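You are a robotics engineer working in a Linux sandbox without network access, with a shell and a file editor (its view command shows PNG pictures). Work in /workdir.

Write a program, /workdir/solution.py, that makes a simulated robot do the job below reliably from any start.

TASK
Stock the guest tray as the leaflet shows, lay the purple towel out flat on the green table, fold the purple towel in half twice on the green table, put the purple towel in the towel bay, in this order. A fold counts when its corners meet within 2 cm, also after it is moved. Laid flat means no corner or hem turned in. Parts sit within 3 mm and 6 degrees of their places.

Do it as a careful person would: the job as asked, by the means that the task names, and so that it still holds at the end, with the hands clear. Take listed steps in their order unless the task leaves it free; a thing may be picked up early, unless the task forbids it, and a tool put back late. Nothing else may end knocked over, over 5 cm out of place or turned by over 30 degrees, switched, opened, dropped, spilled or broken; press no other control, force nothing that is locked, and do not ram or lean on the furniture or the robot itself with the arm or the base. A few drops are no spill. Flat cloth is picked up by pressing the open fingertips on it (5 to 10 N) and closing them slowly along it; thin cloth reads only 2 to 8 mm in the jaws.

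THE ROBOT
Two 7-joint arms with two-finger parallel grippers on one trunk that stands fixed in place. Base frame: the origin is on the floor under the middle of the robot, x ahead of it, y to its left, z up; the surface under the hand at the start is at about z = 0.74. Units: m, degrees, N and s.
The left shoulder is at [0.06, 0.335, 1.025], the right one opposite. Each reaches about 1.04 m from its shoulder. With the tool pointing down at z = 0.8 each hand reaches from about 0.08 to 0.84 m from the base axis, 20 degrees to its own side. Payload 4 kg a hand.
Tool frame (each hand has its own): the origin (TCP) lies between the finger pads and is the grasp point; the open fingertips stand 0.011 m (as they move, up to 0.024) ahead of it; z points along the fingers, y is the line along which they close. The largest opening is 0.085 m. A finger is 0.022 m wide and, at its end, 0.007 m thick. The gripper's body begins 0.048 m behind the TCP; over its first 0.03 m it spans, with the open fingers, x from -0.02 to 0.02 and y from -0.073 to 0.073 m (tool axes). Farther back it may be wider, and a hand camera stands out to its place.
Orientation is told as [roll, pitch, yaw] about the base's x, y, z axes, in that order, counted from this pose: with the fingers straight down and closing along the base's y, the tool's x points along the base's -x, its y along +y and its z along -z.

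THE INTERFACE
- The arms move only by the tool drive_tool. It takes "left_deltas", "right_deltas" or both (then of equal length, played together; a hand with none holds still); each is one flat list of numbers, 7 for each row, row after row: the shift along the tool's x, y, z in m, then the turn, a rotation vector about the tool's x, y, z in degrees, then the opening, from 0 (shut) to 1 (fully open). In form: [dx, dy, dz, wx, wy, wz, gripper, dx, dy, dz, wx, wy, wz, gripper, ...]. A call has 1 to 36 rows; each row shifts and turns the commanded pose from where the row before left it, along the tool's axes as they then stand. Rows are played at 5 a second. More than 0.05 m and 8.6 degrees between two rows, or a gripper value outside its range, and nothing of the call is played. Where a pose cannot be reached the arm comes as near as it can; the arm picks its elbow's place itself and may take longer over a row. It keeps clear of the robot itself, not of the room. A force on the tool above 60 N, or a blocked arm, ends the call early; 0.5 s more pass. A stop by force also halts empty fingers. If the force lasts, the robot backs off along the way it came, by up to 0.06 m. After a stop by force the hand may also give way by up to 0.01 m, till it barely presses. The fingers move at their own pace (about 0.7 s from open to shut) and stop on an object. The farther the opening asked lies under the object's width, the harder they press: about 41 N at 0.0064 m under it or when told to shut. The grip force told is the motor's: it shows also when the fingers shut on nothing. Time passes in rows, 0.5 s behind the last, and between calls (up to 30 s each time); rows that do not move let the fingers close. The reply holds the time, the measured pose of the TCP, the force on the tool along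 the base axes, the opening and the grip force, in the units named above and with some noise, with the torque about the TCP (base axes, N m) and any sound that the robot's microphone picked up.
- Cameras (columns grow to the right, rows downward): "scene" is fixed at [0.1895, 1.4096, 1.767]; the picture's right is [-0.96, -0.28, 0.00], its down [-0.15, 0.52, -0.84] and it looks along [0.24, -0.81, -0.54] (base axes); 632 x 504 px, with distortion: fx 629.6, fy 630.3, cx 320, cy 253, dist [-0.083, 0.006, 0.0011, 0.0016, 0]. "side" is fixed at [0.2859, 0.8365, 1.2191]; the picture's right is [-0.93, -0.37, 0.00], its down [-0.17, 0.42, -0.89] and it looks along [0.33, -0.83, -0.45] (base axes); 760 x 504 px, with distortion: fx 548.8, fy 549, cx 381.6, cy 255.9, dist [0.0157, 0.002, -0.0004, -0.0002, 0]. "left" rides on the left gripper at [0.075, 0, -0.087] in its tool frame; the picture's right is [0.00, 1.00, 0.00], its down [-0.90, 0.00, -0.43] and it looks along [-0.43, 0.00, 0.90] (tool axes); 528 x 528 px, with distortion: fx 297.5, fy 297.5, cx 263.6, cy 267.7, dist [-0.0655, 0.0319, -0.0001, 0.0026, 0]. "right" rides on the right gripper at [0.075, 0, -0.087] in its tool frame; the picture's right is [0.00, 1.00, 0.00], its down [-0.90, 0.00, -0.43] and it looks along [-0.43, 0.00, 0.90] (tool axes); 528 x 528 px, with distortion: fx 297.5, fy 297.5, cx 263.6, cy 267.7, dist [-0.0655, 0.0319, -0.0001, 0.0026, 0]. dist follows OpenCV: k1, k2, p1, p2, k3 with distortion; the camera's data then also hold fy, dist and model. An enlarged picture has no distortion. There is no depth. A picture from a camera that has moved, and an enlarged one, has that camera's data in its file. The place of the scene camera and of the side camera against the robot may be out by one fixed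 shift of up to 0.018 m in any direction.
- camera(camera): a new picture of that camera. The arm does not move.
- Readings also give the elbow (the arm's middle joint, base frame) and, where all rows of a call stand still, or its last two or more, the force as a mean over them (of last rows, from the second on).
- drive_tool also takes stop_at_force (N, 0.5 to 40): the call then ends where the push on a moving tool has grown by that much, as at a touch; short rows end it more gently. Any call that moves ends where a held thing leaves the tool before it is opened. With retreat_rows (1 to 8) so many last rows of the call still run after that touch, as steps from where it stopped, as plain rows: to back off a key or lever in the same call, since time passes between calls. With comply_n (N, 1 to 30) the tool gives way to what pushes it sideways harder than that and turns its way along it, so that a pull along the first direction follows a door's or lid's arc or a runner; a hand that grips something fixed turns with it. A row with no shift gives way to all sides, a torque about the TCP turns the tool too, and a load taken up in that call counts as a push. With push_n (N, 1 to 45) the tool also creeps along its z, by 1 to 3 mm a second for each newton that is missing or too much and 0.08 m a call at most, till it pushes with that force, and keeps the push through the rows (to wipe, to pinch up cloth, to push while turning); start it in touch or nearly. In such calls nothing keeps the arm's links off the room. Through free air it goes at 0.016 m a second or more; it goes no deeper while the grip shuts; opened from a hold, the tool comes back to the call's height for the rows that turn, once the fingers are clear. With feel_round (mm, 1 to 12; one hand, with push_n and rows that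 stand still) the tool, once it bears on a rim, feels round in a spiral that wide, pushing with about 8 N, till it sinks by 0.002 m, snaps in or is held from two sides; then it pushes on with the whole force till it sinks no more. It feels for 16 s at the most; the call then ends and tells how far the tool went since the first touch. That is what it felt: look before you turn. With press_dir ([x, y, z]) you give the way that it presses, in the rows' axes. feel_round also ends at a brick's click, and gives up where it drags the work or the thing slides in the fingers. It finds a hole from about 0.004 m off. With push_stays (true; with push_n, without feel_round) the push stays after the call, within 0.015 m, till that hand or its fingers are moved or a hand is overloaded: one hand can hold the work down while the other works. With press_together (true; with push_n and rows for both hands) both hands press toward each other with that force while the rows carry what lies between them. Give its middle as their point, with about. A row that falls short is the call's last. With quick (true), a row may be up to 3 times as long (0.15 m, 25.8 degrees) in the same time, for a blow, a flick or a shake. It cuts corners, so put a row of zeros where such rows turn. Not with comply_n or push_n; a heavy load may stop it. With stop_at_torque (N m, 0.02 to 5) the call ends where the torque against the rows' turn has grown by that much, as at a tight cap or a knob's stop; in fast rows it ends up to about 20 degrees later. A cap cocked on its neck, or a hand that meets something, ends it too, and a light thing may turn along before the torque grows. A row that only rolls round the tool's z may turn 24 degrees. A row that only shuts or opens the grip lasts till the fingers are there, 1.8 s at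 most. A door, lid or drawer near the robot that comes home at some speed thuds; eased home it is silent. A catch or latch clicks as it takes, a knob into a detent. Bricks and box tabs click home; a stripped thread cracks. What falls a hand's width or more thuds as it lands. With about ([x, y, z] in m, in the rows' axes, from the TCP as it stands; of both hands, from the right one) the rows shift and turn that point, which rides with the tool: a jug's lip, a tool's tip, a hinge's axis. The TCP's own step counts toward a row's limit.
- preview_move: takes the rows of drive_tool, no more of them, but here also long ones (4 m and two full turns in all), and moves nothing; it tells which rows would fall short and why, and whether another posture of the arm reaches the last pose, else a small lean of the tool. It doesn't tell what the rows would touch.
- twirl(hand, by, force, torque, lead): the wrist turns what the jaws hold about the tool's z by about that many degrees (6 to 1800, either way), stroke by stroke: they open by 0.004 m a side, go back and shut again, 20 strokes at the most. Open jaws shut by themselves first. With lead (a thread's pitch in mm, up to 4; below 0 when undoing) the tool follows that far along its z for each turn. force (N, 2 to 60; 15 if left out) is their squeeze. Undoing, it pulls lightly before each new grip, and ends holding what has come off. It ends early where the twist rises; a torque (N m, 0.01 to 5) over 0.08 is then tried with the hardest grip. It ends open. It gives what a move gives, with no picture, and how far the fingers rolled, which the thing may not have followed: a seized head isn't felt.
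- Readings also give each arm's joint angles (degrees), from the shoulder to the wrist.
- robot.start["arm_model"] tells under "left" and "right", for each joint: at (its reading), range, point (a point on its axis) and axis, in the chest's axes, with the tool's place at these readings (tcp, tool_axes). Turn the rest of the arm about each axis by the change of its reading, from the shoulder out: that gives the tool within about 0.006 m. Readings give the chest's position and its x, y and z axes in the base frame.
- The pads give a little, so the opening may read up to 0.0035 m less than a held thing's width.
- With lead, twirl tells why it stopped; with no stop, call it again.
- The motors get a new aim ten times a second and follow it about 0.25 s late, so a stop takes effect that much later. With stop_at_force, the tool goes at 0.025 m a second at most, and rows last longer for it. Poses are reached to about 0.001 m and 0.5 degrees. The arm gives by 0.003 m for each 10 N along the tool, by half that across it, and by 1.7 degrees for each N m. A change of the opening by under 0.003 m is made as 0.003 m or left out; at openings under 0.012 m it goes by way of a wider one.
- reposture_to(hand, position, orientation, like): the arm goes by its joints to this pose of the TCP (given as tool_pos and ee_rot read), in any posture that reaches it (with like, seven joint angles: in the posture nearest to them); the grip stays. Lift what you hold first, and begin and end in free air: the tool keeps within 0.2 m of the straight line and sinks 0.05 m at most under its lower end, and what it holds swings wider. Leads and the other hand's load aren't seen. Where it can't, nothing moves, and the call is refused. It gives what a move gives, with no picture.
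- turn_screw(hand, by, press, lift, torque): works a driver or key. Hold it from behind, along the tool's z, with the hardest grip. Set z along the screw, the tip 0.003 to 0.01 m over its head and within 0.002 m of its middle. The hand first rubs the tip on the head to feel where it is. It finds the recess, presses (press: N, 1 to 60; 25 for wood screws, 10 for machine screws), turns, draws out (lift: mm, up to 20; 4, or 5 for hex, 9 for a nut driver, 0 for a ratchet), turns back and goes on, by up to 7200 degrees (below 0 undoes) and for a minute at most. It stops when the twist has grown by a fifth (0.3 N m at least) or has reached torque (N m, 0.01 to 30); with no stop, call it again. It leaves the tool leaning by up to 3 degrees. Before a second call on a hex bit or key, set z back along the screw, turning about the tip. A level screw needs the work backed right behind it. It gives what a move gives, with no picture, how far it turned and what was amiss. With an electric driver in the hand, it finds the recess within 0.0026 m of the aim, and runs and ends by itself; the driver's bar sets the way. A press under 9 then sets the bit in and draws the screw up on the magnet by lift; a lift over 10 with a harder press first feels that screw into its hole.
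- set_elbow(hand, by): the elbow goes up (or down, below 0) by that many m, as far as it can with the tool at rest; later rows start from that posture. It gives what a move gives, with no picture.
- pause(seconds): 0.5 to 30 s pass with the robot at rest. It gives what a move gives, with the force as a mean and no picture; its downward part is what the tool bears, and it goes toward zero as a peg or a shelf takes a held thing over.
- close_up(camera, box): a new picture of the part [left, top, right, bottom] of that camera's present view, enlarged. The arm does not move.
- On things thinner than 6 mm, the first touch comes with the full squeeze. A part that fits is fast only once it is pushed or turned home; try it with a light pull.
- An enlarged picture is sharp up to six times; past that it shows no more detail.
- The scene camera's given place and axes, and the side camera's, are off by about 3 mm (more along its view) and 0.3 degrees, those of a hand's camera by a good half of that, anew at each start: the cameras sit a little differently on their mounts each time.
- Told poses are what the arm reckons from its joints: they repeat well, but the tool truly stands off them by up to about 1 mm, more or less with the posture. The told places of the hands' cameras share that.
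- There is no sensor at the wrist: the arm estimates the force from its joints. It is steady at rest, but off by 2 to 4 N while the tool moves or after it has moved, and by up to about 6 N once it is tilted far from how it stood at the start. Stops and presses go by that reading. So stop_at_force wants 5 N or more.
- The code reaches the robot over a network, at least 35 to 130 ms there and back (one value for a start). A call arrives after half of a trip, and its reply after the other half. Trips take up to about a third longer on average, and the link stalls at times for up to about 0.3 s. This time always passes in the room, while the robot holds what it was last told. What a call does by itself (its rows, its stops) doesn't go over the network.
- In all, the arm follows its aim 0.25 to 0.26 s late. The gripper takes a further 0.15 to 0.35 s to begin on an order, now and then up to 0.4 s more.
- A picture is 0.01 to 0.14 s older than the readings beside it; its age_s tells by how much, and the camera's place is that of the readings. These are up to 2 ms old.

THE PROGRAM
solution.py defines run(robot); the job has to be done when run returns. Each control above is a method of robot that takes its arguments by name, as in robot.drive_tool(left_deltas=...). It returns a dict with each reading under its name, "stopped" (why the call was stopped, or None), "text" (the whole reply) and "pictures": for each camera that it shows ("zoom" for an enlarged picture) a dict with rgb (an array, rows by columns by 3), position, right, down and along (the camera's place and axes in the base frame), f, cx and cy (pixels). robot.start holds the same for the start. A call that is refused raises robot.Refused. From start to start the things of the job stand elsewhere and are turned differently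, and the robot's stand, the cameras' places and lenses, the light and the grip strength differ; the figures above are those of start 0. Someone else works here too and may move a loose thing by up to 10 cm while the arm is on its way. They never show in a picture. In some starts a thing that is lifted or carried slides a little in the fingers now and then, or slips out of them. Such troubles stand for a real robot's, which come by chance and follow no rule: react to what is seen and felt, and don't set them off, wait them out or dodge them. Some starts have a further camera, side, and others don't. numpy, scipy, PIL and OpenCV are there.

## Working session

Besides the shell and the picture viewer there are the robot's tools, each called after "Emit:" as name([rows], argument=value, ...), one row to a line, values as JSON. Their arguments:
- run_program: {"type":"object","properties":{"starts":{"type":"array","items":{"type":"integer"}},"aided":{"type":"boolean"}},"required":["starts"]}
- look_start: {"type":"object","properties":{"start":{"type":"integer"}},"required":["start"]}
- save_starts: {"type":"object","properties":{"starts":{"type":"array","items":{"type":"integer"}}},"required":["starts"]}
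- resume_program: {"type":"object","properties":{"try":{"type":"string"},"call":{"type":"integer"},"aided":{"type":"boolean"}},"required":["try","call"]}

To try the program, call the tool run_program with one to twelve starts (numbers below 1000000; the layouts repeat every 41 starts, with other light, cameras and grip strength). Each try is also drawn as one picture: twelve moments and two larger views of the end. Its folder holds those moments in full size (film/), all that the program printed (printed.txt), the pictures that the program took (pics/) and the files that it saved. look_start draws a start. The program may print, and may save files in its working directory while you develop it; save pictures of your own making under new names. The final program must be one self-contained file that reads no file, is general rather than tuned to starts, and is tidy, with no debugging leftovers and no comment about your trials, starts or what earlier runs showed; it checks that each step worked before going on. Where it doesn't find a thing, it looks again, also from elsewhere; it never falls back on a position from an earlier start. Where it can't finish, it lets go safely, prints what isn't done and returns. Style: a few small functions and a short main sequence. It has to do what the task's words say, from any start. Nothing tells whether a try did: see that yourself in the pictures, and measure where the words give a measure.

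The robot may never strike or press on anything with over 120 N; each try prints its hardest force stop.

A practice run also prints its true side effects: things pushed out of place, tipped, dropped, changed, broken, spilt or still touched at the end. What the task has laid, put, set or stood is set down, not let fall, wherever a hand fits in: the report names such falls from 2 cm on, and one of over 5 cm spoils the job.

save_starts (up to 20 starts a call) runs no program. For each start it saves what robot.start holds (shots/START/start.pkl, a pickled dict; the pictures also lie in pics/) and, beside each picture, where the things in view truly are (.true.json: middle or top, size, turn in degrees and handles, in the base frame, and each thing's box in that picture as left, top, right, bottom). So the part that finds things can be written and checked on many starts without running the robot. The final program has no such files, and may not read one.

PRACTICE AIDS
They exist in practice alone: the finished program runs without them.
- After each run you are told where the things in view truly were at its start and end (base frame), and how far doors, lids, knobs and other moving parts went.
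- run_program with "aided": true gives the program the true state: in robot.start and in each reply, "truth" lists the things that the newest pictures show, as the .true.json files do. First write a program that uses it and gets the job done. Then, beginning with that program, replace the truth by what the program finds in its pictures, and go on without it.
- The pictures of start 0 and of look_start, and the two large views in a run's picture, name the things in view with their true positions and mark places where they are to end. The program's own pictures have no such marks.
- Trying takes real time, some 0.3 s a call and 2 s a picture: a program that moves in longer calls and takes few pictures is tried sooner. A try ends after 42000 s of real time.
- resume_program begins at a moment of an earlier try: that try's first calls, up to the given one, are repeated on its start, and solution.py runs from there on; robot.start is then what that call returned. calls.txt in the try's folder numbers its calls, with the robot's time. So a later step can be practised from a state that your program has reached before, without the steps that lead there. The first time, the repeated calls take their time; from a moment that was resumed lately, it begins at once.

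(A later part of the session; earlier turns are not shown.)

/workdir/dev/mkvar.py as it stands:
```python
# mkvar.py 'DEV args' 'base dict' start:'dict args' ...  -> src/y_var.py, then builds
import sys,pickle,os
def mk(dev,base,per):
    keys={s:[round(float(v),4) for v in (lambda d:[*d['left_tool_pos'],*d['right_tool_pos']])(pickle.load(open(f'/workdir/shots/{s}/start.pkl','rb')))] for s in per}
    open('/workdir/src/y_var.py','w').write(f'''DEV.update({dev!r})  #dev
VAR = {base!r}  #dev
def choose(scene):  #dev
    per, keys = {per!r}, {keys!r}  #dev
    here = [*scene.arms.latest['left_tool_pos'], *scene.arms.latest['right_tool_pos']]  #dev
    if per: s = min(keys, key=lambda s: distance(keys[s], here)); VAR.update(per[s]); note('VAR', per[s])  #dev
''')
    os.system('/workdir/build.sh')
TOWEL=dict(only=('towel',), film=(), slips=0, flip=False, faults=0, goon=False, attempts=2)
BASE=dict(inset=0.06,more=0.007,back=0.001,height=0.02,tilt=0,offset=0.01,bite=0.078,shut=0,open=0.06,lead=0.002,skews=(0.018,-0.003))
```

View /workdir/view/a.png

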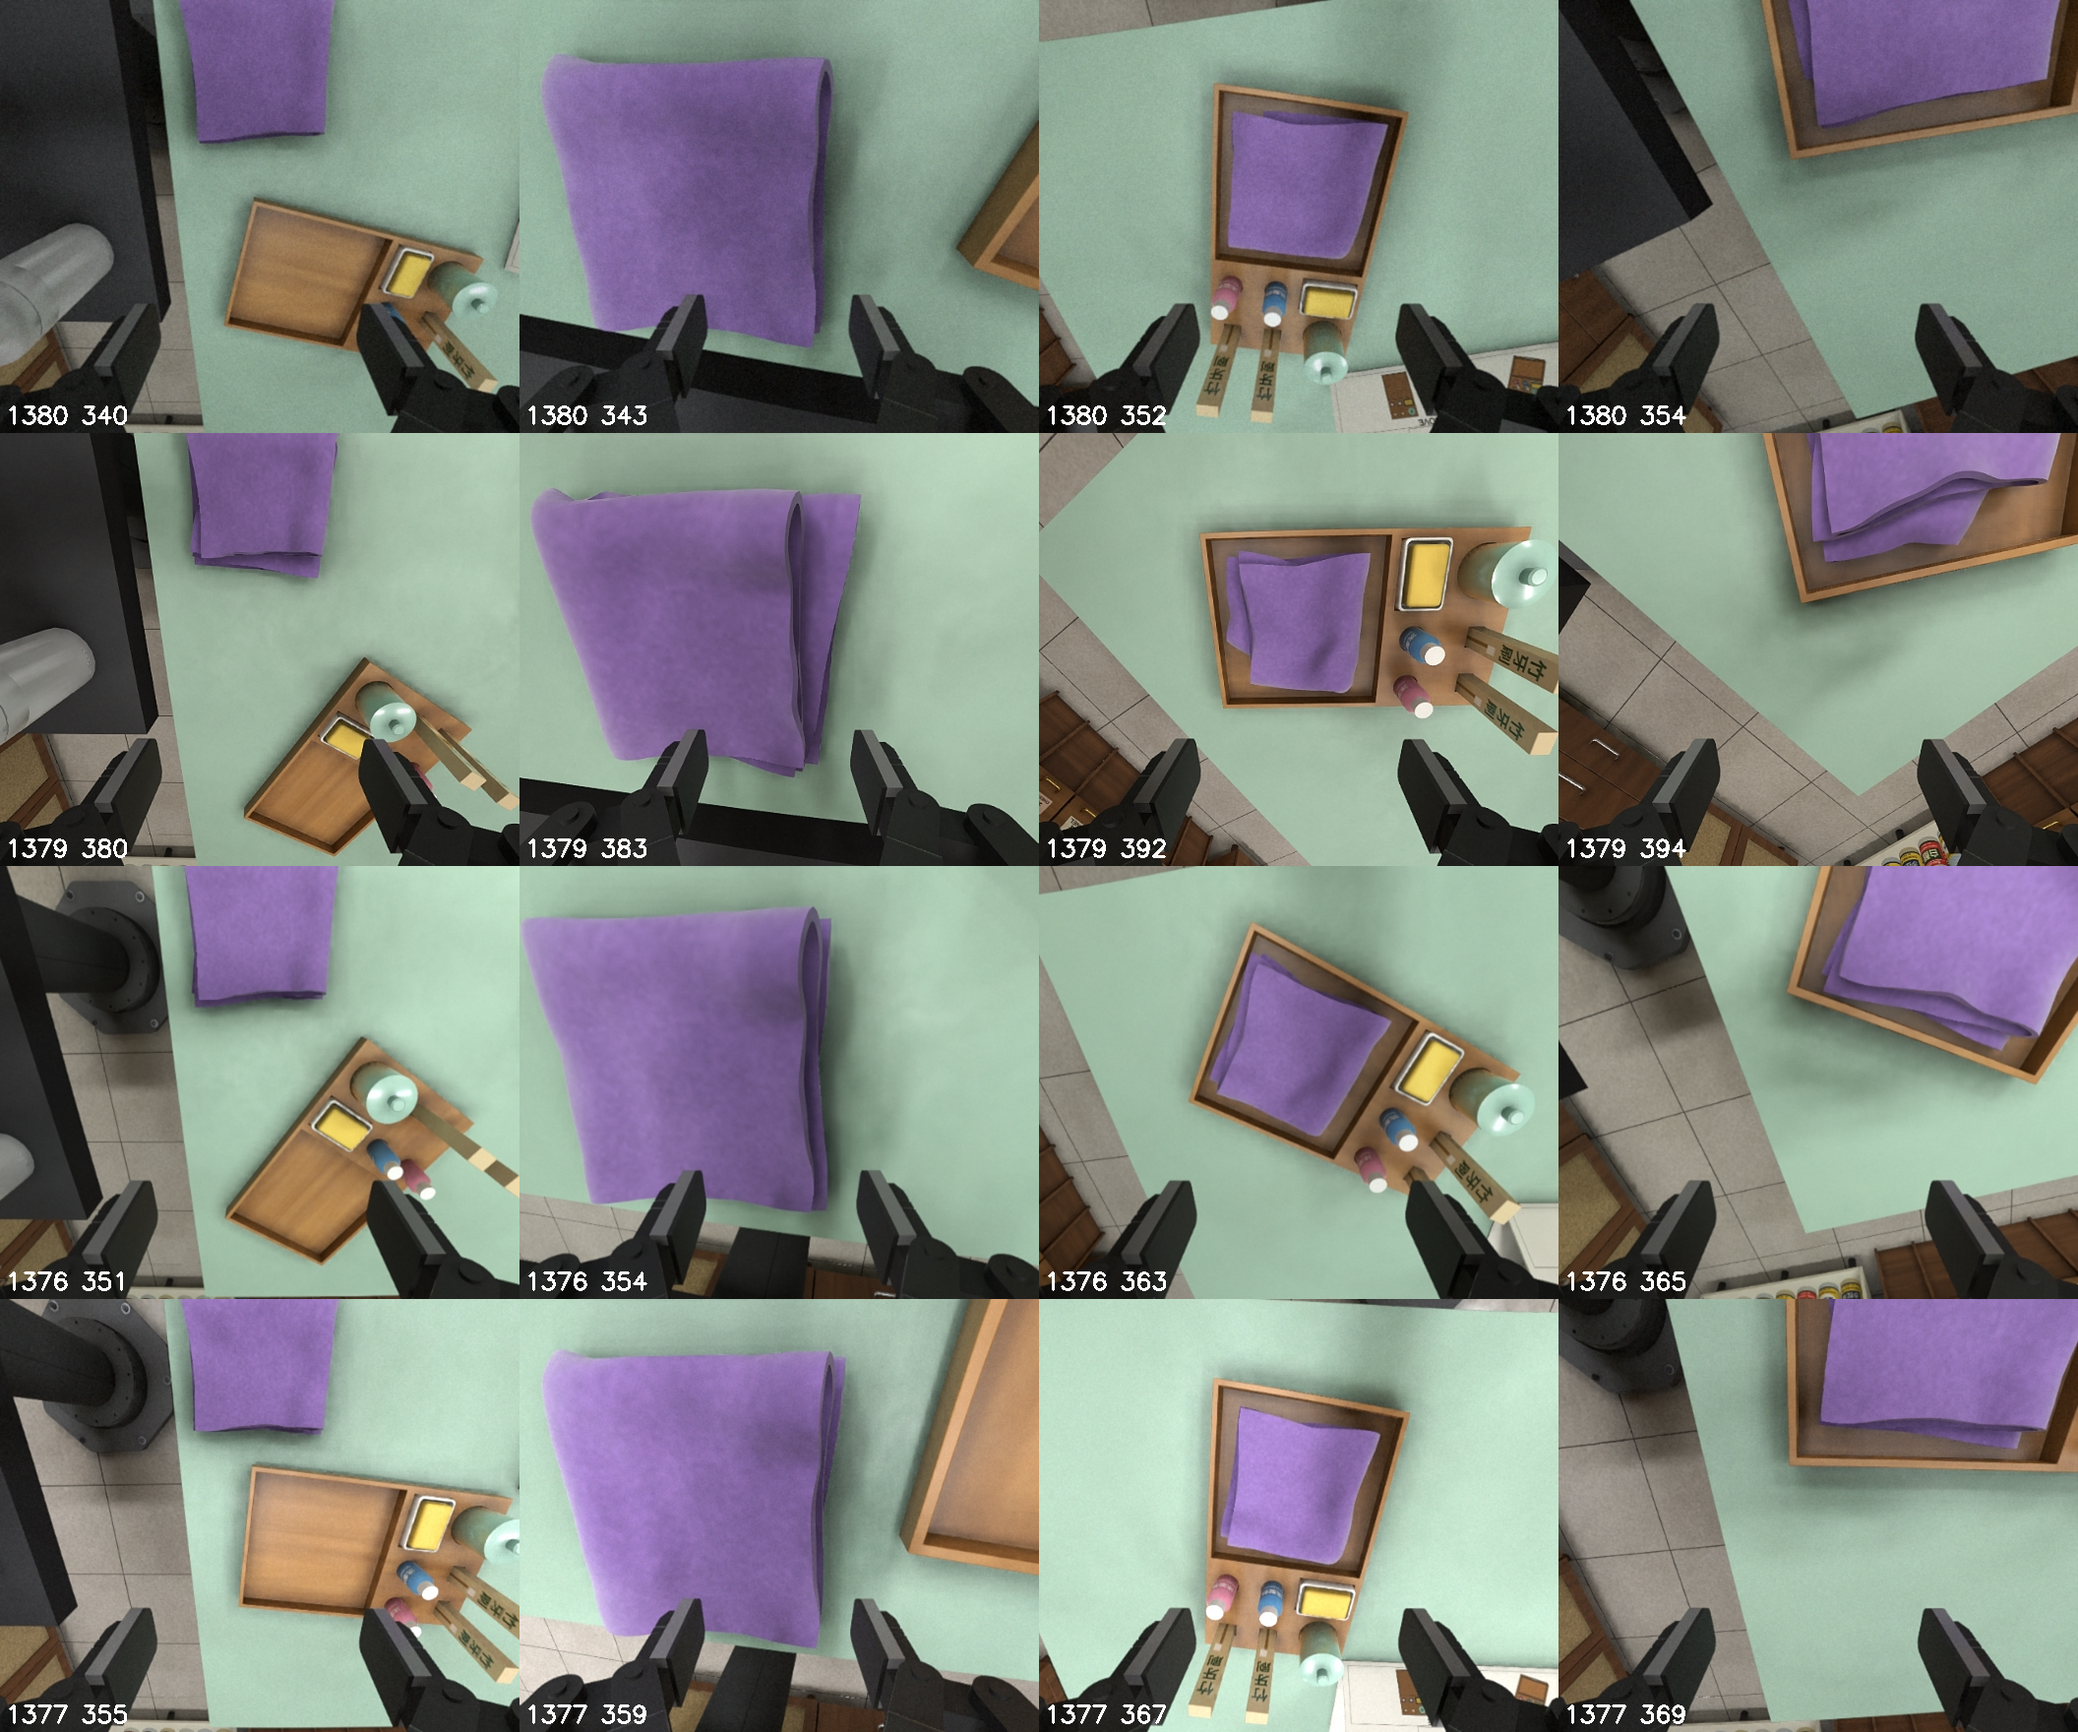

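```bash
cd /workdir; for r in 023 024 025 026 027 028 029 030 031 032 033 045 046 047 048 049 050 053 054 055 062 063 064 065 066 067 068 069 070 071 073 074 075 077 078 079 080; do d=$(ls -d runs/${r}_* 2>/dev/null | head -1); n=$(ls -d runs/${r}_* 2>/dev/null | wc -l); [ -n "$d" ] && echo "$r ($n): $(grep -m1 '^VAR = ' $d/solution.py | cut -c1-700)"; done; cat dev/e69.py | cut -c1-900; cat dev/rp.py; cat dev/st3.py | head -40
```

```text
023 (6): 
024 (1): 
025 (1): 
026 (1): 
027 (1): 
028 (1): 
029 (1): 
030 (1): 
031 (1): 
032 (1): 
033 (7): 
045 (7): VAR = {'inset': 0.079, 'more': 0.004, 'back': 0.002, 'height': 0.02, 'tilt': 0, 'offset': 0.01}  #dev
046 (7): VAR = {'inset': 0.06, 'more': 0.007, 'back': 0.001, 'height': 0.02, 'tilt': 0, 'offset': 0.01, 'bite': 0.078, 'shut': 0, 'open': 0.06, 'lead': 0.002, 'skews': (0.018, -0.003)}  #dev
047 (7): VAR = {'inset': 0.06, 'more': 0.008, 'back': 0.0035, 'height': 0.02, 'tilt': 0, 'offset': 0.01, 'bite': 0.078, 'shut': 0, 'open': 0.06, 'lead': 0.002, 'skews': (0.015, -0.002)}  #dev
048 (7): VAR = {'inset': 0.06, 'more': 0.005, 'back': 0.0035, 'height': 0.02, 'tilt': 0, 'offset': 0.01, 'bite': 0.078, 'shut': 0, 'open': 0.06, 'lead': 0.002, 'skews': (0.016, -0.001), 'kinds': {'base': {}, 'tilt': {'tilt': -25, 'height': 0.025}, 'near': {'offset': 0.042, 'bite': 0.06}, 'diag': {'side': 'D', 'bite': 0.07}, 'far': {'offset': -0.03}, 'wig': {'wiggle': [(0.01, 0, 0), (0, 0.009, 0), (-0.008, 0, 0), (0, -0.007, 0), (0.006, 0, 0), (0, 0.005, 0), (-0.004, 0, 0), (0, -0.003, 0), (0, 0, 0)]}, 'hem': {'side': 'N'}, 'small': {'bite': 0.05, 'open': 0.05}}}  #dev
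049 (7): VAR = {'inset': 0.06, 'more': 0.005, 'back': 0.002, 'height': 0.02, 'tilt': 0, 'offset': 0.01, 'bite': 0.06, 'shut': 0, 'open': 0.06, 'lead': 0.002, 'skews': (0.016, -0.001), 'kinds': {'N42': {'side': 'N', 'offset': 0.042}, 'N30': {'side': 'N', 'offset': 0.03}, 'R28': {'offset': 0.028}, 'R42s': {'offset': 0.042, 'sweep': (0.03, 0.03, 0), 'over': (0, 0.03, 0), 'up': (0, 0.015, 0)}, 'R50t': {'offset': 0.055, 'turn': 25}, 'N50t': {'side': 'N', 'offset': 0.055, 'turn': 25}}}  #dev
050 (7): VAR = {'inset': 0.06, 'more': 0.005, 'back': 0.002, 'height': 0.02, 'tilt': 0, 'offset': 0.015, 'bite': 0.07, 'shut': 0, 'open': 0.06, 'lead': 0.002, 'skews': (0.016, -0.001), 'kinds': {'t45s': {'tilt': -45, 'height': 0.025, 'slide': (0.03, (0.06, 0.025))}, 't45o': {'tilt': -45, 'height': 0.025}, 't30': {'tilt': -30, 'height': 0.025}, 't45n': {'tilt': -45, 'height': 0.025, 'offset': 0.035, 'bite': 0.06, 'slide': (0.03, (0.05, 0.02))}, 't30s': {'tilt': -30, 'height': 0.02, 'slide': (0.035, (0.06, 0.025))}}}  #dev
053 (7): VAR = {'offset': 0.015, 'bite': 0.07, 'lean': -20, 'across': 0, 'sweep': 0.6, 'kinds': {'a': {'offset': 0.026, 'bite': 0.064, 'lean': -25, 'across': 0}, 'b': {'offset': 0.034, 'bite': 0.06, 'lean': -33, 'across': 0}, 'c': {'offset': 0.026, 'bite': 0.064, 'lean': -25, 'across': 14}, 'd': {'offset': 0.036, 'bite': 0.06, 'lean': -27, 'across': 16}}}  #dev
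054 (7): VAR = {'offset': 0.025, 'bite': 0.064, 'kinds': {'e': {'first': 0.025, 'last': [(-0.03, 0.025, 0.045, 10, 0), (-0.005, 0.025, 0.025, -25, 0), (0, 0, 0.025, -25, 0)]}, 'f': {'first': 0.025, 'last': [(-0.03, 0.025, 0.045, 10, 0), (-0.015, 0.025, 0.03, 0, 0), (-0.005, 0, 0.03, 0, 0), (0, 0, 0.025, -25, 0)]}, 'g': {'first': 0.02, 'last': [(-0.03, 0.02, 0.045, 10, 0), (-0.005, 0.02, 0.018, -25, 0), (0, -0.018, 0.018, -25, 0), (0, 0, 0.025, -25, 0)]}, 'h': {'offset': 0.018, 'first': 0.02, 'last': [(-0.03, 0.02, 0.045, 10, 0), (-0.005, 0.02, 0.025, -25, 0), (0, 0, 0.025, -25, 0)]}, 'i': {'first': 0.025, 'last': [(-0.03, 0.025, 0.045, 10, -15), (-0.01, 0.025, 0.03, -20, -15), (0, 0, 0.025, -25, -10)
055 (7): VAR = {'offset': 0.025, 'bite': 0.064, 'kinds': {'e': {'first': 0.025, 'last': [(-0.03, 0.025, 0.045, 10, 0), (-0.005, 0.025, 0.025, -25, 0), (0, 0, 0.025, -25, 0)]}, 'j': {'first': 0.015, 'last': [(-0.03, 0.015, 0.045, 10, 0), (-0.005, 0.015, 0.025, -25, 0), (0, -0.01, 0.025, -25, 0)]}, 'g': {'first': 0.015, 'last': [(-0.03, 0.015, 0.045, 10, 0), (-0.005, 0.015, 0.02, -25, 0), (0, -0.02, 0.02, -25, 0), (0, -0.005, 0.025, -25, 0)]}, 'h': {'offset': 0.02, 'first': 0.015, 'last': [(-0.03, 0.015, 0.045, 10, 0), (-0.005, 0.015, 0.025, -25, 0), (0, -0.008, 0.025, -25, 0)]}}, 'first': 0.025, 'last': [(-0.03, 0.025, 0.045, 10, 0), (-0.005, 0.025, 0.025, -25, 0), (0, 0, 0.025, -25, 0)]}  #dev
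062 (1): VAR = {}  #dev
063 (7): VAR = {}  #dev
064 (7): VAR = {}  #dev
065 (1): VAR = {}  #dev
066 (1): VAR = {'bite': 0.07}  #dev
067 (7): VAR = {}  #dev
068 (1): VAR = {}  #dev
069 (7): VAR = {'offset': 0.024, 'bite': 0.064, 'kinds': {'m': {'ending': [(-0.055, -0.018, 0.045, 10), (-0.005, -0.018, 0.025, -25), (0, 0.005, 0.025, -25)]}, 'l': {'ending': [(-0.045, 0, 0.045, 10), (0, 0, 0.025, -25)]}, 's': {'ending': [(-0.045, 0, 0.045, 10), (0, 0, 0.025, 5)]}, 'c': {'ending': [(-0.045, 0, 0.045, 10), (0, 0, 0.025, -25)], 'offset': 0.005}, 'o': {'ending': [(-0.045, 0, 0.045, 10), (0, 0, 0.025, -25)], 'offset': 0.04, 'bite': 0.06}}, 'stop': True}  #dev
070 (12): VAR = {}  #dev
071 (7): VAR = {}  #dev
073 (1): VAR = {}  #dev
074 (1): VAR = {}  #dev
075 (1): VAR = {}  #dev
077 (12): VAR = {}  #dev
078 (1): VAR = {'hold': (0.064, 0.0)}  #dev
079 (1): VAR = {'hold': (0.064, 0.0)}  #dev
080 (12): VAR = {}  #dev
from mkvar import *
M=[(-0.055,-0.018,0.045,10),(-0.005,-0.018,0.025,-25),(0,0.005,0.025,-25)]
L=[(-0.045,0,0.045,10),(0,0,0.025,-25)]
S=[(-0.045,0,0.045,10),(0,0,0.025,5)]
kinds=dict(m=dict(ending=M),l=dict(ending=L),s=dict(ending=S),c=dict(ending=L,offset=0.005),o=dict(ending=L,offset=0.04,bite=0.06))
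P={0:'lsmc',5:'mlos',2:'socl',21:'olsm',14:'clmo',38:'lmso',32:'sclm'}
mk(dict(TOWEL,attempts=1),dict(offset=0.024,bite=0.064,kinds=kinds,stop=True),{s:dict(plan=list(p),film=s in(0,5)) for s,p in P.items()})
# repeats of the stow on the table: change of A,B,D relative to C (near, open end)
from tx import *
import collections
K=collections.defaultdict(list); verbose='-v' in sys.argv
for run in [a for a in sys.argv[1:] if a[0]!='-']:
  for d in sorted(glob.glob(f'/workdir/runs/{run}_start*')):
    for i,l in enumerate(re.findall(r'REP (\(.*\))',open(d+'/log.txt').read())):
        name,o,b,p,la,a,w=eval(l); o=np.array(o); b,p,la,a=[np.array(x,float) for x in (b,p,la,a)]
        K[name].append((d.split('/')[-1].replace('_start','_')+'.%d'%i,rel(b,o),rel(a,o),a[:,2]-740,w,rel(p,o),rel(la,o)))
for name,v in sorted(K.items()):
    ch=np.array([x[2]-x[1] for x in v]); c=ch-ch.mean(1,keepdims=True); dev=c-c.mean(0)
    print('##',name,len(v),'mean',s(ch.mean(0)),'| sd of corners near',np.round(np.sqrt((dev**2).sum(0)/max(len(v)-1,1))[:,0],1),'out',np.round(np.sqrt((dev**2).sum(0)/max(len(v)-1,1))[:,1],1),'rms %.1f'%np.sqrt((c**2).mean()))
    if verbose:
        for x in v: print('  ',x[0].ljust(9),s(x[1]),'| change',s(x[2]-x[1]),'| z',np.int32(x[3]).tolist(),'w%2d'%(x[4]*1000),'[%2d>%2d]'%(worst(x[1])[1],worst(x[2])[1]))
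from tx import *
print('name     n w win | fold ABD | at in: open A B C D (rel. final C), z A B C D | bay ABD | len: spine to C')
rows=[]
for run in sys.argv[1:]:
  for d in sorted(glob.glob(f'/workdir/runs/{run}_start*')):
    r=one(d)
    if 'bay' not in r or 'fold' not in r: continue
    T,ev=events(d); t=[i for i,e in enumerate(ev) if e[0]=='turned'][-1]; ev=ev[t+1:]
    pins=[i for i,e in enumerate(ev) if e[0]=='pinched']; i=pins[-1]
    o=np.array(list(map(float,re.findall(r'outward \[(.*)\]',T)[-1].split())))[:2]; bay=np.array(list(map(float,re.findall(r'bay \[(.*?)\] yaw',T)[-1].split())))[:2]
    w=float(re.findall(r"'right', ([0-9.]+)",ev[i][2])[0])*1000; I=[e for e in ev if e[0]=='in'][-1]; E=[e for e in ev if e[0]=='stowed'][-1][1]
    win=float(re.search(r'in \(([0-9.]+)',I[2]).group(1))*1000; k=[0,1,3]; ch=r['bay']-r['fold']
    J=lambda v:' '.join('%3d'%round(x) for x in v)
    rows.append((ch[k,1].mean(),' '.join([r['name'].ljust(8),str(len(pins)),'%4.1f %4.1f |'%(w,win),J(r['fold'][k,1]),'|',J((I[1][:,:2]-bay)@o),'z',J(I[1][:,2]-745),'|',J((E[:,:2]-bay)@o),'z',J(E[:,2]-745),'[%d %d]'%worst(r['bay'])])))
for _,l in sorted(rows): print(l)
```

```bash
cd /workdir; cat dev/y_exp_033.py | cut -c1-220 | head -120; for f in runs/033_*/log.txt; do echo $f; grep -i 'carry' $f | cut -c1-260 | head -12; done | head -80
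```

```text
def X_true(scene):
    r = scene.arms.call('camera', camera='scene')
    t = [t for t in r['truth'] if t['name'] == 'purple towel' and 'own_corners' in t][0]
    return np.array(t['own_corners']), t['lies_open'], t['top_z']
def X_outline(c):
    return Outline(flat(c) + TABLE * Z, 0)
def X_pic(scene, tag, point, size=0.06):
    p = scene.arms.robot.start['pictures']; cam = 'side' if 'side' in p else 'scene'; p = p[cam]
    c = np.array([p['right'], p['down'], p['along']]) @ (point - p['position'])
    u, v, h = p['f'] * c[0] / c[2] + p['cx'], p['f'] * c[1] / c[2] + p['cy'], max(p['f'] * size / c[2], 30); H, W = p['rgb'].shape[:2]
    with suppress(Trouble): cv2.imwrite('t%03d_%s.jpg' % (DEV['n'], tag), cv2.resize(scene.arms.call('close_up', camera=cam, box=[int(max(0, u - 1.3 * h)), int(max(0, v - h)), int(min(W, u + 1.3 * h)), int(min(H, v + h))
def X_tips(hand): return place(hand.aim, tip_ahead(hand.opening) * Z)
def X_near(scene, hands):
    p = scene.arms.robot.start['pictures']; p = p['side' if 'side' in p else 'scene']
    return min((X_tips(h) for h in hands), key=lambda q: distance(q, p['position']))
def mm(a): return np.int32(np.round(np.array(a) * 1000)).tolist()
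def X_try(scene, f, *a):
    try: return f(scene, *a)
    except Trouble as t:
        note('XTROUBLE', a[-1], t, [h.reading('width') for h in scene.arms.hands], [h.reading('joint angles') for h in scene.arms.hands], [mm(h.reading('tool_pos')) for h in scene.arms.hands])
        for h in scene.arms.hands: h.resume(); h.step(h.aim, 0.04); h.shift(0.06 * Z + 0.02 * h.side * Y)
        scene.arms.play()
        return X_true(scene)[:2]

def X_carry(scene, v, tag):
    hand = scene.arms.right; o = look_at_towel(scene, 4); c = X_true(scene)[0]; X_park(scene)
    sd = v.get('side', LEFT); edge, outward = np.mean(o.ends(sd), axis=0), o.outward(sd); ax = np.array([o.outward(LEFT), np.cross(o.outward(LEFT), Z), Z]).T
    edge = edge + o.outward(NEAR) * v.get('aside', 0)
    if 'centre' in v: return X_centre(scene, v, tag, o, c, ax)
    p = max((Pinch(hand, edge, outward, sense, v['bite'], 4) for sense in (1, -1)), key=lambda q: ease(Obstacles(scene), q, [q.start])); t = np.radians(v['tilt']); w0 = v['bite']
    def at(outer, w): return backed(tool_pose(outer + (-outward * np.cos(t) + Z * np.sin(t)) * w / 2, heading(outward) + 90 * p.sense, np.cross(Z, outward) * v['tilt']), tip_ahead(w))
    first = edge + outward * 0.006 + Z * (0.002 + 0.007 * np.sin(t))
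    travel(scene, hand, moved(at(first, w0), 0.06 * Z), w0).arrive(); hand.go(at(first, w0), stride=0.015); hand.play()
    f0 = hand.reading('force')
    for part in np.arange(1, 9) / 8:
        w = w0 + (0.014 - w0) * part; hand.step(at(first - outward * (w0 - w) * np.cos(t) + Z * v['rise'] * part, w), w)
    hand.step(hand.aim, 0); hand.step(hand.aim, 0); hand.play(); hand.step(hand.aim); hand.play(); w = hand.reading('width'); f1 = hand.reading('force')
    if v['pic']: X_pic(scene, tag + 'a', X_tips(hand), 0.08)
    c1 = X_true(scene)[0]; s = X_tips(hand); L = abs((c1.mean(0) - s) @ outward)
    tool = lambda ahead, z, tilt=v['tilt']: p.tool(flat(s) + outward * ahead + (TABLE + z) * Z, tilt=tilt)
    for ahead, z in ((-0.005, 0.04), (-0.35 * L, 0.8 * L), (-0.7 * L, L + 0.04), (-L, L + 0.04)): hand.go(tool(ahead, z), stride=0.018)
    hand.play(); c2 = X_true(scene)[0]
    if v['pic']: X_pic(scene, tag + 'b', X_tips(hand) - 0.05 * Z, 0.08)
    hand.go(tool(-L - 0.005, L + 0.02), stride=0.015).go(tool(-0.03, v['h'] + 0.025), stride=0.015).go(tool(0, v['h']), stride=0.012).play(); c3 = X_true(scene)[0]
    if v['pic']: X_pic(scene, tag + 'c', X_tips(hand), 0.08)
    for part in (0.5, 0.75, 1): hand.step(moved(hand.aim, outward * v['keep'] * 0.06 / 6), 0.06 * part)
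    hand.step(hand.aim); hand.go(backed(hand.aim, 0.04), stride=0.012).shift(0.05 * Z).play(); d, lies, top = X_true(scene)
    if v['pic']: X_pic(scene, tag + 'd', s, 0.08)
    rel = lambda q: mm(((q - q.mean(0)) - (c - c.mean(0))) @ ax[:, 0])
    note('XX', tag, 'w', mm(w * 10), 'F', f0[2], f1[2], 'L', mm(L), 'along ABCD pinch', rel(c1), 'hang', mm(c2[:, 2] - c2[:, 2].mean() - (c - c.mean(0)) @ outward), 'down', rel(c3), 'end', rel(d), 'across', mm(((d - d.me
    return d, lies
def X_park(scene):
    h = scene.arms.left; h.go(scene.lookout(h, (0.4, 0.3))).play()
def X_centre(scene, v, tag, o, c, ax):
    hand = scene.arms.right; w0 = v['bite']; d = o.outward(v['side']); mid = o.middle + o.outward(RIGHT) * v['centre'][0] + o.outward(NEAR) * v['centre'][1]
    p = max((Pinch(hand, mid, d, sense, w0, 4) for sense in (1, -1)), key=lambda q: ease(Obstacles(scene), q, [q.tool(mid)]))
    at = lambda z, w: backed(tool_pose(mid + z * Z, heading(d) + 90 * p.sense), tip_ahead(w))
    travel(scene, hand, at(0.08, w0), w0).arrive(); hand.go(at(0.018, w0), stride=0.015).play()
    for part in np.clip(np.arange(-3, 13) / 10, 0, 1): hand.step(hand.aim, w0 * (1 - part))
    hand.play(push_n=v['push']); w = hand.reading('width'); s = X_tips(hand); c1 = X_true(scene)[0]; low = hand.aim
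    if v['pic']: X_pic(scene, tag + 'a', s, 0.08)
    hand.shift(0.12 * Z, stride=0.02).shift(0.06 * Y, stride=0.03).shift(-0.06 * Y, stride=0.03).play(); c2 = X_true(scene)[0]
    if v['pic']: X_pic(scene, tag + 'b', X_tips(hand) - 0.03 * Z, 0.08)
    hand.go(moved(low, 0.003 * Z), stride=0.015).play(); c3 = X_true(scene)[0]
    if v['pic']: X_pic(scene, tag + 'c', s, 0.08)
    for part in np.arange(1, 9) / 8: hand.step(at(s[2] - TABLE + 0.003, w + (w0 - w) * part), w + (w0 - w) * part)
    hand.step(hand.aim); hand.step(hand.aim); hand.shift(0.08 * Z, stride=0.02).play(); e, lies, top = X_true(scene)
    if v['pic']: X_pic(scene, tag + 'd', s, 0.08)
    rel = lambda q, k=0: mm(((q - q.mean(0)) - (c - c.mean(0))) @ ax[:, k])
    note('XX', tag, 'w', mm(w * 10), 'tipz', mm(s[2] - TABLE), 'along ABCD pinch', rel(c1), rel(c1, 1), 'hangz', mm(c2[:, 2] - TABLE), 'down', rel(c3), 'end', rel(e), 'across', rel(e, 1), 'mean', mm((e - c).mean(0) @ ax)
X_V = [dict(centre=(0.01, 0.01), side=LEFT, bite=0.084, push=9), dict(tilt=10, bite=0.084, rise=0.006, h=0.02, keep=1), dict(centre=(0.01, 0.01), side=NEAR, bite=0.084, push=9),
       dict(tilt=10, bite=0.078, rise=0.006, h=0.02, keep=1, side=RIGHT, aside=0.02), dict(tilt=10, bite=0.078, rise=0.006, h=0.02, keep=1, aside=0.02), dict(tilt=10, bite=0.078, rise=0.006, h=0.02, keep=1, side=FAR)]
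X_OLD = [dict(tilt=13, bite=0.06, rise=0.006, h=0.02, keep=0), dict(tilt=20, bite=0.048, rise=0.003, h=0.02, keep=0), dict(tilt=35, bite=0.07, rise=0.002, h=0.02, keep=0),
       dict(tilt=35, bite=0.055, rise=0, h=0.02, keep=0), dict(tilt=10, bite=0.078, rise=0.006, h=0.02, keep=1), dict(tilt=45, bite=0.07, rise=0, h=0.025, keep=0)]
def X_spread(scene, tag):
    c = X_true(scene)[0]; right = unit(flat(c[2] - DEV['B'])); ax = np.array([np.cross(right, Z), right]).T
    note('XX', tag, 'onward,right from C: A B D', mm((c[[0, 1, 3]] - [c[1] if tag == 'fold1' else c[2], c[2], c[2]]) @ ax), 'z', mm(c[:, 2] - TABLE))
def experiment(scene, k):
    DEV['film'] = False
    o = lay_flat(scene); DEV['B'] = o.corners[1]
    fold_toward(scene, o); X_spread(scene, 'fold1')
    fold_across(scene, look_at_towel(scene, 2)); X_spread(scene, 'fold2')
    for i in range(2):
        X_try(scene, X_carry, {**X_V[(k + 3 * i) % 6], 'pic': i == 0}, 'V%d' % ((k + 3 * i) % 6))
runs/033_start0/log.txt
runs/033_start10/log.txt
runs/033_start13/log.txt
runs/033_start20/log.txt
runs/033_start4/log.txt
runs/033_start5/log.txt
runs/033_start8/log.txt
```

```bash
cd /workdir; grep -h 'XX V' runs/023_*/log.txt runs/033_*/log.txt | cut -d']' -f2- | cut -c1-250 | sort -k2,2; cat dev/tx.py; cd dev; python3 rp.py 048 050 053 054 069; python3 st3.py 077 080 083 084 087 088 089 090 091 097 098 2>&1 | cut -c1-140
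```

```text
 XX V0 w 115 F 1.3 5.6 L 112 along ABCD pinch [0, 0, 0, 0] hang [6, 18, -19, -5] down [-7, -12, 26, -7] end [-7, -12, 27, -7] across [-9, -6, 22, -7] mean [8, 16] z [3, 27, 3, 11] 0.777
 XX V0 w 116 F 0.5 3.4 L 111 along ABCD pinch [1, 1, -1, 0] hang [11, 19, -22, -8] down [-2, -1, 1, 2] end [-1, -1, 1, 2] across [3, 2, -7, 2] mean [4, -6] z [3, 17, 3, 9] 0.777
 XX V0 w 156 tipz 12 along ABCD pinch [2, -3, -1, 2] [0, 9, -4, -4] hangz [100, 121, 80, 84] down [-6, -13, 6, 13] end [-10, -10, 13, 7] across [1, 6, -4, -2] mean [7, -3] z [23, 35, 3, 3] 0.79
 XX V0 w 187 tipz 15 along ABCD pinch [2, -6, 2, 2] [1, 8, -6, -3] hangz [94, 111, 62, 71] down [1, -4, 11, -7] end [1, -1, 10, -10] across [-1, -6, 2, 4] mean [-2, 6] z [25, 31, 3, 18] 0.782
 XX V0 w 208 tipz 14 along ABCD pinch [-1, -6, 3, 4] [0, 5, -3, -1] hangz [109, 124, 93, 89] down [-13, -18, 13, 18] end [-23, -24, 32, 15] across [2, 2, -1, -3] mean [18, -1] z [3, 12, 3, 3] 0.79
 XX V0 w 92 F 3.7 5.8 L 94 along ABCD pinch [1, 1, -2, -1] hang [17, 27, -45, 2] down [0, -10, -6, 16] end [0, -13, -5, 18] across [-4, 3, -15, 16] mean [3, -3] z [3, 26, 3, 3] 0.791
 XX V1 w 163 F 0.6 4.6 L 70 along ABCD pinch [4, -1, -4, 1] hang [13, 24, -36, -1] down [-3, -9, 11, 1] end [-2, -6, 14, -6] across [-4, 2, 1, 2] mean [14, -8] z [14, 29, 3, 3] 0.783
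 XX V1 w 168 F 3.7 4.5 L 86 along ABCD pinch [0, 2, -1, -1] hang [7, 22, -22, -7] down [-7, -11, 30, -13] end [-6, -7, 25, -12] across [-1, 1, -2, 1] mean [15, -4] z [3, 18, 3, 6] 0.783
 XX V1 w 88 F 1.4 5.5 L 124 along ABCD pinch [-1, 1, 0, 0] hang [6, 20, -26, 0] down [-4, -5, 16, -8] end [-4, -5, 16, -8] across [-5, 0, 10, -5] mean [16, -6] z [8, 37, 3, 15] 0.789
 XX V1 w 96 F 0.6 6.1 L 127 along ABCD pinch [-1, 3, -1, 0] hang [13, 27, -29, -11] down [0, 6, 7, -13] end [-1, 6, 8, -12] across [-4, -9, 6, 8] mean [11, 7] z [19, 29, 3, 16] 0.781
 XX V2 w 108 F 1.6 4.3 L 107 along ABCD pinch [2, 0, 0, -1] hang [13, 30, -41, -1] down [9, -5, 1, -4] end [9, -7, 2, -5] across [-1, -4, 6, -1] mean [1, 13] z [3, 34, 3, 3] 0.78
 XX V2 w 132 F 2.9 7.3 L 120 along ABCD pinch [-2, 5, -2, -2] hang [10, 29, -26, -13] down [5, 14, -13, -6] end [5, 13, -13, -6] across [-4, -9, 4, 8] mean [-14, 0] z [12, 26, 3, 8] 0.783
 XX V2 w 155 tipz 11 along ABCD pinch [3, -27, 8, 16] [14, -3, -7, -4] hangz [137, 63, 58, 105] down [13, -62, 24, 26] end [12, -69, 34, 23] across [4, -8, 14, -10] mean [-8, 17] z [33, 5, 3, 26] 0.804
 XX V2 w 164 tipz 16 along ABCD pinch [7, 9, -10, -5] [6, 6, -7, -6] hangz [102, 112, 68, 108] down [7, 13, -13, -7] end [4, -4, 1, -1] across [-8, -17, 37, -12] mean [5, 24] z [21, 26, 3, 18] 0.791
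 XX V2 w 85 F 0.7 6.4 L 130 along ABCD pinch [0, 2, -1, -1] hang [8, 24, -23, -8] down [5, 14, -11, -7] end [5, 14, -11, -8] across [-2, -5, 5, 1] mean [-17, -3] z [7, 22, 3, 8] 0.783
 XX V3 w 101 F 0.5 2.1 L 128 along ABCD pinch [-1, 1, 0, 0] hang [11, 24, -24, -12] down [4, 7, -7, -4] end [4, 7, -8, -4] across [-3, -3, 1, 5] mean [-5, 2] z [3, 20, 3, 8] 0.779
 XX V3 w 107 F 0.5 6.9 L 22 along ABCD pinch [3, 17, -18, -3] hang [24, 39, -42, -21] down [2, 15, -14, -3] end [0, 0, 3, -2] across [-1, -2, 0, 2] mean [-9, 5] z [14, 22, 3, 7] 0.78
 XX V3 w 163 F 0.9 7.4 L 13 along ABCD pinch [7, 12, -11, -7] hang [-11, 48, -10, -27] down [6, 15, -13, -8] end [4, -2, -8, 5] across [0, -4, 2, 1] mean [-2, 4] z [18, 33, 3, 3] 0.787
 XX V3 w 172 F 3.7 11.7 L 28 along ABCD pinch [11, 12, -23, 0] hang [-15, 0, 20, -5] down [13, 16, -27, -2] end [-2, -2, -10, 14] across [1, -4, -2, 5] mean [-6, 3] z [3, 19, 3, 3] 0.783
 XX V3 w 85 F 2.4 8.4 L 128 along ABCD pinch [-1, 3, -1, -1] hang [6, 25, -26, -6] down [2, 8, -2, -7] end [1, 8, -2, -8] across [-11, -3, 17, -2] mean [1, -2] z [8, 38, 2, 13] 0.783
 XX V3 w 96 F -0.9 3.7 L 114 along ABCD pinch [-1, -1, 4, -1] hang [11, 27, -40, 2] down [-4, -1, 11, -6] end [-4, 0, 10, -6] across [-3, -4, 12, -5] mean [-6, 10] z [3, 31, 3, 3] 0.778
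 XX V4 w 127 F 2.1 6.5 L 96 along ABCD pinch [0, 0, 0, 0] hang [5, 11, -13, -4] down [0, -5, 4, 0] end [0, -5, 4, 1] across [0, 2, -3, 1] mean [8, -2] z [4, 22, 3, 7] 0.78
 XX V4 w 131 F -2.1 3.2 L 103 along ABCD pinch [0, 1, 0, 0] hang [6, 18, -16, -8] down [-4, -1, 5, 0] end [-4, 0, 5, 0] across [-1, 2, -2, 1] mean [0, -2] z [3, 16, 3, 8] 0.778
 XX V4 w 141 F -0.4 4.3 L 91 along ABCD pinch [1, -3, 1, 2] hang [7, 13, -14, -6] down [-5, -6, 19, -8] end [-3, -6, 17, -8] across [-16, 1, 8, 8] mean [13, -6] z [23, 29, 3, 7] 0.783
 XX V4 w 141 F 0.2 5.5 L 68 along ABCD pinch [0, 4, -2, -2] hang [23, 37, -35, -26] down [8, 2, -6, -4] end [7, 3, -6, -4] across [2, 0, -2, 0] mean [0, 2] z [3, 34, 5, 2] 0.795
 XX V4 w 180 F 5.6 9.5 L 76 along ABCD pinch [1, 0, 0, -1] hang [14, 27, -47, 5] down [-1, 3, -18, 16] end [1, 3, -19, 15] across [0, 3, -3, 0] mean [2, -5] z [9, 25, 3, 12] 0.785
 XX V5 w 115 F 1.1 3.4 L 95 along ABCD pinch [-1, 1, 0, 0] hang [28, 3, -27, -5] down [-4, -9, 3, 10] end [-4, -11, 4, 11] across [18, -4, -11, -4] mean [-16, 11] z [15, 3, 3, 13] 0.79
 XX V5 w 127 F 2.4 5.4 L 120 along ABCD pinch [0, 1, 0, 0] hang [7, 25, -27, -5] down [2, 10, -12, -1] end [3, 10, -11, -1] across [2, 0, -5, 4] mean [-13, -6] z [9, 27, 3, 7] 0.782
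 XX V5 w 189 F 2.9 9.8 L 67 along ABCD pinch [-1, 3, -1, -1] hang [17, 25, -66, 24] down [-11, 0, 15, -4] end [-11, -2, 16, -4] across [13, 14, -48, 20] mean [0, -21] z [17, 30, 7, 12] 0.788
 XX V5 w 63 F 0.9 2.6 L 133 along ABCD pinch [0, 2, -1, -1] hang [17, 28, -25, -20] down [-16, -16, 16, 15] end [-15, -17, 17, 15] across [-11, -5, 7, 9] mean [12, -6] z [3, 23, 4, 2] 0.79
 XX V5 w 85 F 2.8 5.2 L 104 along ABCD pinch [3, 0, -2, -1] hang [5, 37, -42, 1] down [-13, 5, 1, 8] end [-14, 3, 2, 9] across [1, 5, -21, 14] mean [-7, -6] z [3, 31, 3, 3] 0.778
# towel experiments, one line a try. Offsets in mm (toward near edge, toward open end) from corner C
import sys,re,glob,numpy as np
def events(d):
    T=open(d+'/log.txt').read(); L=T.split('\n'); ev=[]
    for a,b in zip(L,L[1:]):
        m=re.search(r'\[(\d+) .*TOWEL (\w+)',a)
        if m and 'true' in b: ev.append((m.group(2),np.array(eval(re.search(r'true (\[\[.*\]\])',b).group(1)),float),a,int(m.group(1))))
    return T,ev
def rel(q,o,ref=None): return (q[:,:2]-(q[2,:2] if ref is None else ref))@np.array([[o[1],-o[0]],o]).T
def worst(q):
    D=np.linalg.norm(q[:,None]-q[None],axis=-1); return max(D[0,1],D[2,3],D[0,3],D[1,2]),D.max()
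s=lambda q,k=(0,1,3):' '.join('%3d,%3d'%tuple(np.round(q[i])) for i in k)
def one(d):
    T,ev=events(d); r=dict(name=d.split('/')[-1].replace('_start','_'),var=(re.findall(r'VAR (.*)',T) or [''])[0].replace("'",'').replace(': ','=').replace('0.0','.0'),draws=sum(e[0]=='laid' for e in ev),trouble=len(re.findall('Trouble:',T)))
    m=re.findall(r'AIM (\[\[.*\]\]) (\w)\w* (\S+)',T); t=[i for i,e in enumerate(ev) if e[0]=='turned']
    if m and len(t)>1:
        p=np.array(eval(m[-1][0]),float)[:,:2]; o=(p[1]-p[0])/np.linalg.norm(p[1]-p[0]); i=t[-1]; c0=ev[i-2][1]
        r.update(hand=m[-1][1]+m[-1][2],strip=np.vstack([rel(c0,o,c0[1,:2])[:1],rel(c0,o)[3:]]),w=re.findall(r"', ([0-9.]+)",ev[i-1][2])[0])
        mid=(p[2]+p[3]+o*45)/2; r['aim']=rel(np.array([c0[1,:2]-2*o*((c0[1,:2]-mid)@o)+(p[3]-p[2])-o*((p[3]-p[2])@o)]),o,c0[2,:2])[0]
        r['fold']=rel(ev[i+1][1],o); r['z']=ev[i+1][1][:,2]-740
    m=re.findall(r'outward \[(.*)\]',T); st=[e for e in ev if e[0]=='stowed']
    if m and st: r['bay']=rel(st[-1][1],np.array(list(map(float,m[-1].split())))[:2]); r['zb']=st[-1][1][:,2]-745
    return r
def load(runs): return [one(d) for run in runs for d in sorted(glob.glob(f'/workdir/runs/{run}_start*'))]
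if __name__=='__main__':
    for r in load(sys.argv[1:]):
        print(r['name'].ljust(7),'d%d T%d'%(r['draws'],r['trouble']),end=' ')
        if 'fold' in r: print(r['hand'].ljust(3),'AB,DC',s(r['strip'],(0,1)),'| aim',s([r['aim']],(0,)),'| ABD',s(r['fold']),'zB%3d'%r['z'][1],'[%2d %2d]'%worst(r['fold']),end=' ')
        if 'bay' in r: print('| bay',s(r['bay']),'zB%3d'%r['zb'][1],'[%2d %2d]'%worst(r['bay']),end=' ')
        print(r['var'])
## a 6 mean   3, -5   4, -6   3,  0 | sd of corners near [1.4 0.6 2.6 1.3] out [2.  3.  4.  1.6] rms 3.1
## b 5 mean   2, -4   2, -6  -2,  3 | sd of corners near [1.9 3.1 2.3 2.6] out [1.7 1.2 1.5 0.2] rms 3.3
## base 5 mean  -1, 13  -1, 13   1, 18 | sd of corners near [7.7 3.5 7.7 7.1] out [4.9 7.  6.4 6. ] rms 7.5
## c 9 mean  -2, -3   0, -3  -3,  1 | sd of corners near [2.3 4.5 5.3 2.9] out [1.3 1.8 3.1 2.4] rms 3.4
## d 5 mean   7, -9   9,-10   5, -3 | sd of corners near [1.9 3.6 2.1 2.6] out [1.8 3.4 4.4 1.6] rms 4.4
## diag 5 mean  -4, 10  -1, 12  -7, 10 | sd of corners near [3.1 2.4 8.9 4.3] out [ 6.9  7.4 20.2  6. ] rms 9.0
## e 2 mean  -2, -4  -2, -3  -2,  4 | sd of corners near [0.7 0.  0.7 1.3] out [2.3 1.6 4.  0.2] rms 2.5
## f 1 mean   0, -7   1,-10  -2,  4 | sd of corners near [0. 0. 0. 0.] out [0. 0. 0. 0.] rms 4.0
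## far 4 mean   6, -4  15, -6  -1, -1 | sd of corners near [ 8.7  4.6 11.7  5.8] out [ 6.9 10.9  9.7  8.4] rms 8.9
## g 2 mean  -3, -8  -2, -7  -3,  7 | sd of corners near [1.1 1.8 2.5 0.4] out [1.1 2.5 2.5 1. ] rms 4.7
## h 1 mean  -1, -1  -2, -4  -1,  5 | sd of corners near [0. 0. 0. 0.] out [0. 0. 0. 0.] rms 2.3
## hem 5 mean   9, -6  12, -7  12, -6 | sd of corners near [3.1 8.8 8.5 4. ] out [1.6 2.9 5.  1.5] rms 6.1
## i 1 mean  -6, -3  -2, -7  -4,  7 | sd of corners near [0. 0. 0. 0.] out [0. 0. 0. 0.] rms 3.9
## l 7 mean  -9,  4 -10,  3  -5,  3 | sd of corners near [2.  2.9 5.8 4.2] out [1.6 2.1 3.9 2.1] rms 4.3
## m 6 mean  -4,  1  -4,  0  -1,  0 | sd of corners near [1.9 2.8 3.2 3.5] out [0.9 3.2 3.4 1.7] rms 2.9
## near 5 mean  -2, -1   0, -3  -2,  0 | sd of corners near [1.3 1.1 1.8 1.5] out [1.4 1.3 1.1 1.1] rms 1.6
## o 5 mean  -7,  8 -11,  8  -6,  5 | sd of corners near [2.4 4.  6.  2.3] out [1.7 3.5 4.  3.6] rms 4.8
## s 6 mean  -2,  1  -1,  1   1,  0 | sd of corners near [1.3 1.8 3.2 1.6] out [1.8 1.8 3.7 1. ] rms 2.2
## small 5 mean   0,  6   2,  8  -5,  5 | sd of corners near [ 3.5  5.6 14.3 11.4] out [5.1 5.4 5.5 5.1] rms 7.6
## t30 7 mean  -1,  2   0, -2  -2,  4 | sd of corners near [1.6 1.3 1.4 0.9] out [7.2 4.5 7.4 4.6] rms 4.5
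## t30s 7 mean   0, -7   3, -6  -1, -2 | sd of corners near [1.6 4.1 1.8 3.4] out [2.3 8.2 5.3 5.4] rms 4.7
## t45n 4 mean  -7,  1  -2,  0 -12,  3 | sd of corners near [0.7 4.  5.3 9.3] out [1.2 3.  4.  4.7] rms 5.3
## t45o 8 mean   0, -2   4,-10  -1,  2 | sd of corners near [3.2 6.7 3.5 1.8] out [ 7.4 17.1  7.6  4.3] rms 8.2
## t45s 8 mean  -7, -5 -13,-20  -9,  2 | sd of corners near [4.  9.8 8.8 5.1] out [ 5.5 20.4 13.3  8.4] rms 12.0
## tilt 5 mean  -2, -5   0, -8  -3,  1 | sd of corners near [2.3 3.  5.9 1.9] out [3.2 4.3 8.  1.8] rms 4.7
## wig 4 mean   6, 11  -1,  9   3, 19 | sd of corners near [8.8 8.1 6.4 8.8] out [4.2 7.6 7.9 9.7] rms 8.5
name     n w win | fold ABD | at in: open A B C D (rel. final C), z A B C D | bay ABD | len: spine to C
Traceback (most recent call last):
  File "/workdir/dev/st3.py", line 6, in <module>
    r=one(d)
  File "/workdir/dev/tx.py", line 14, in one
    T,ev=events(d); r=dict(name=d.split('/')[-1].replace('_start','_'),var=(re.findall(r'VAR (.*)',T) or [''])[0].replace("'",'').replace(':
         ~~~~~~^^^
  File "/workdir/dev/tx.py", line 4, in events
    T=open(d+'/log.txt').read(); L=T.split('\n'); ev=[]
      ~~~~^^^^^^^^^^^^^^
FileNotFoundError: [Errno 2] No such file or directory: '/workdir/runs/088_start840/log.txt'
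```

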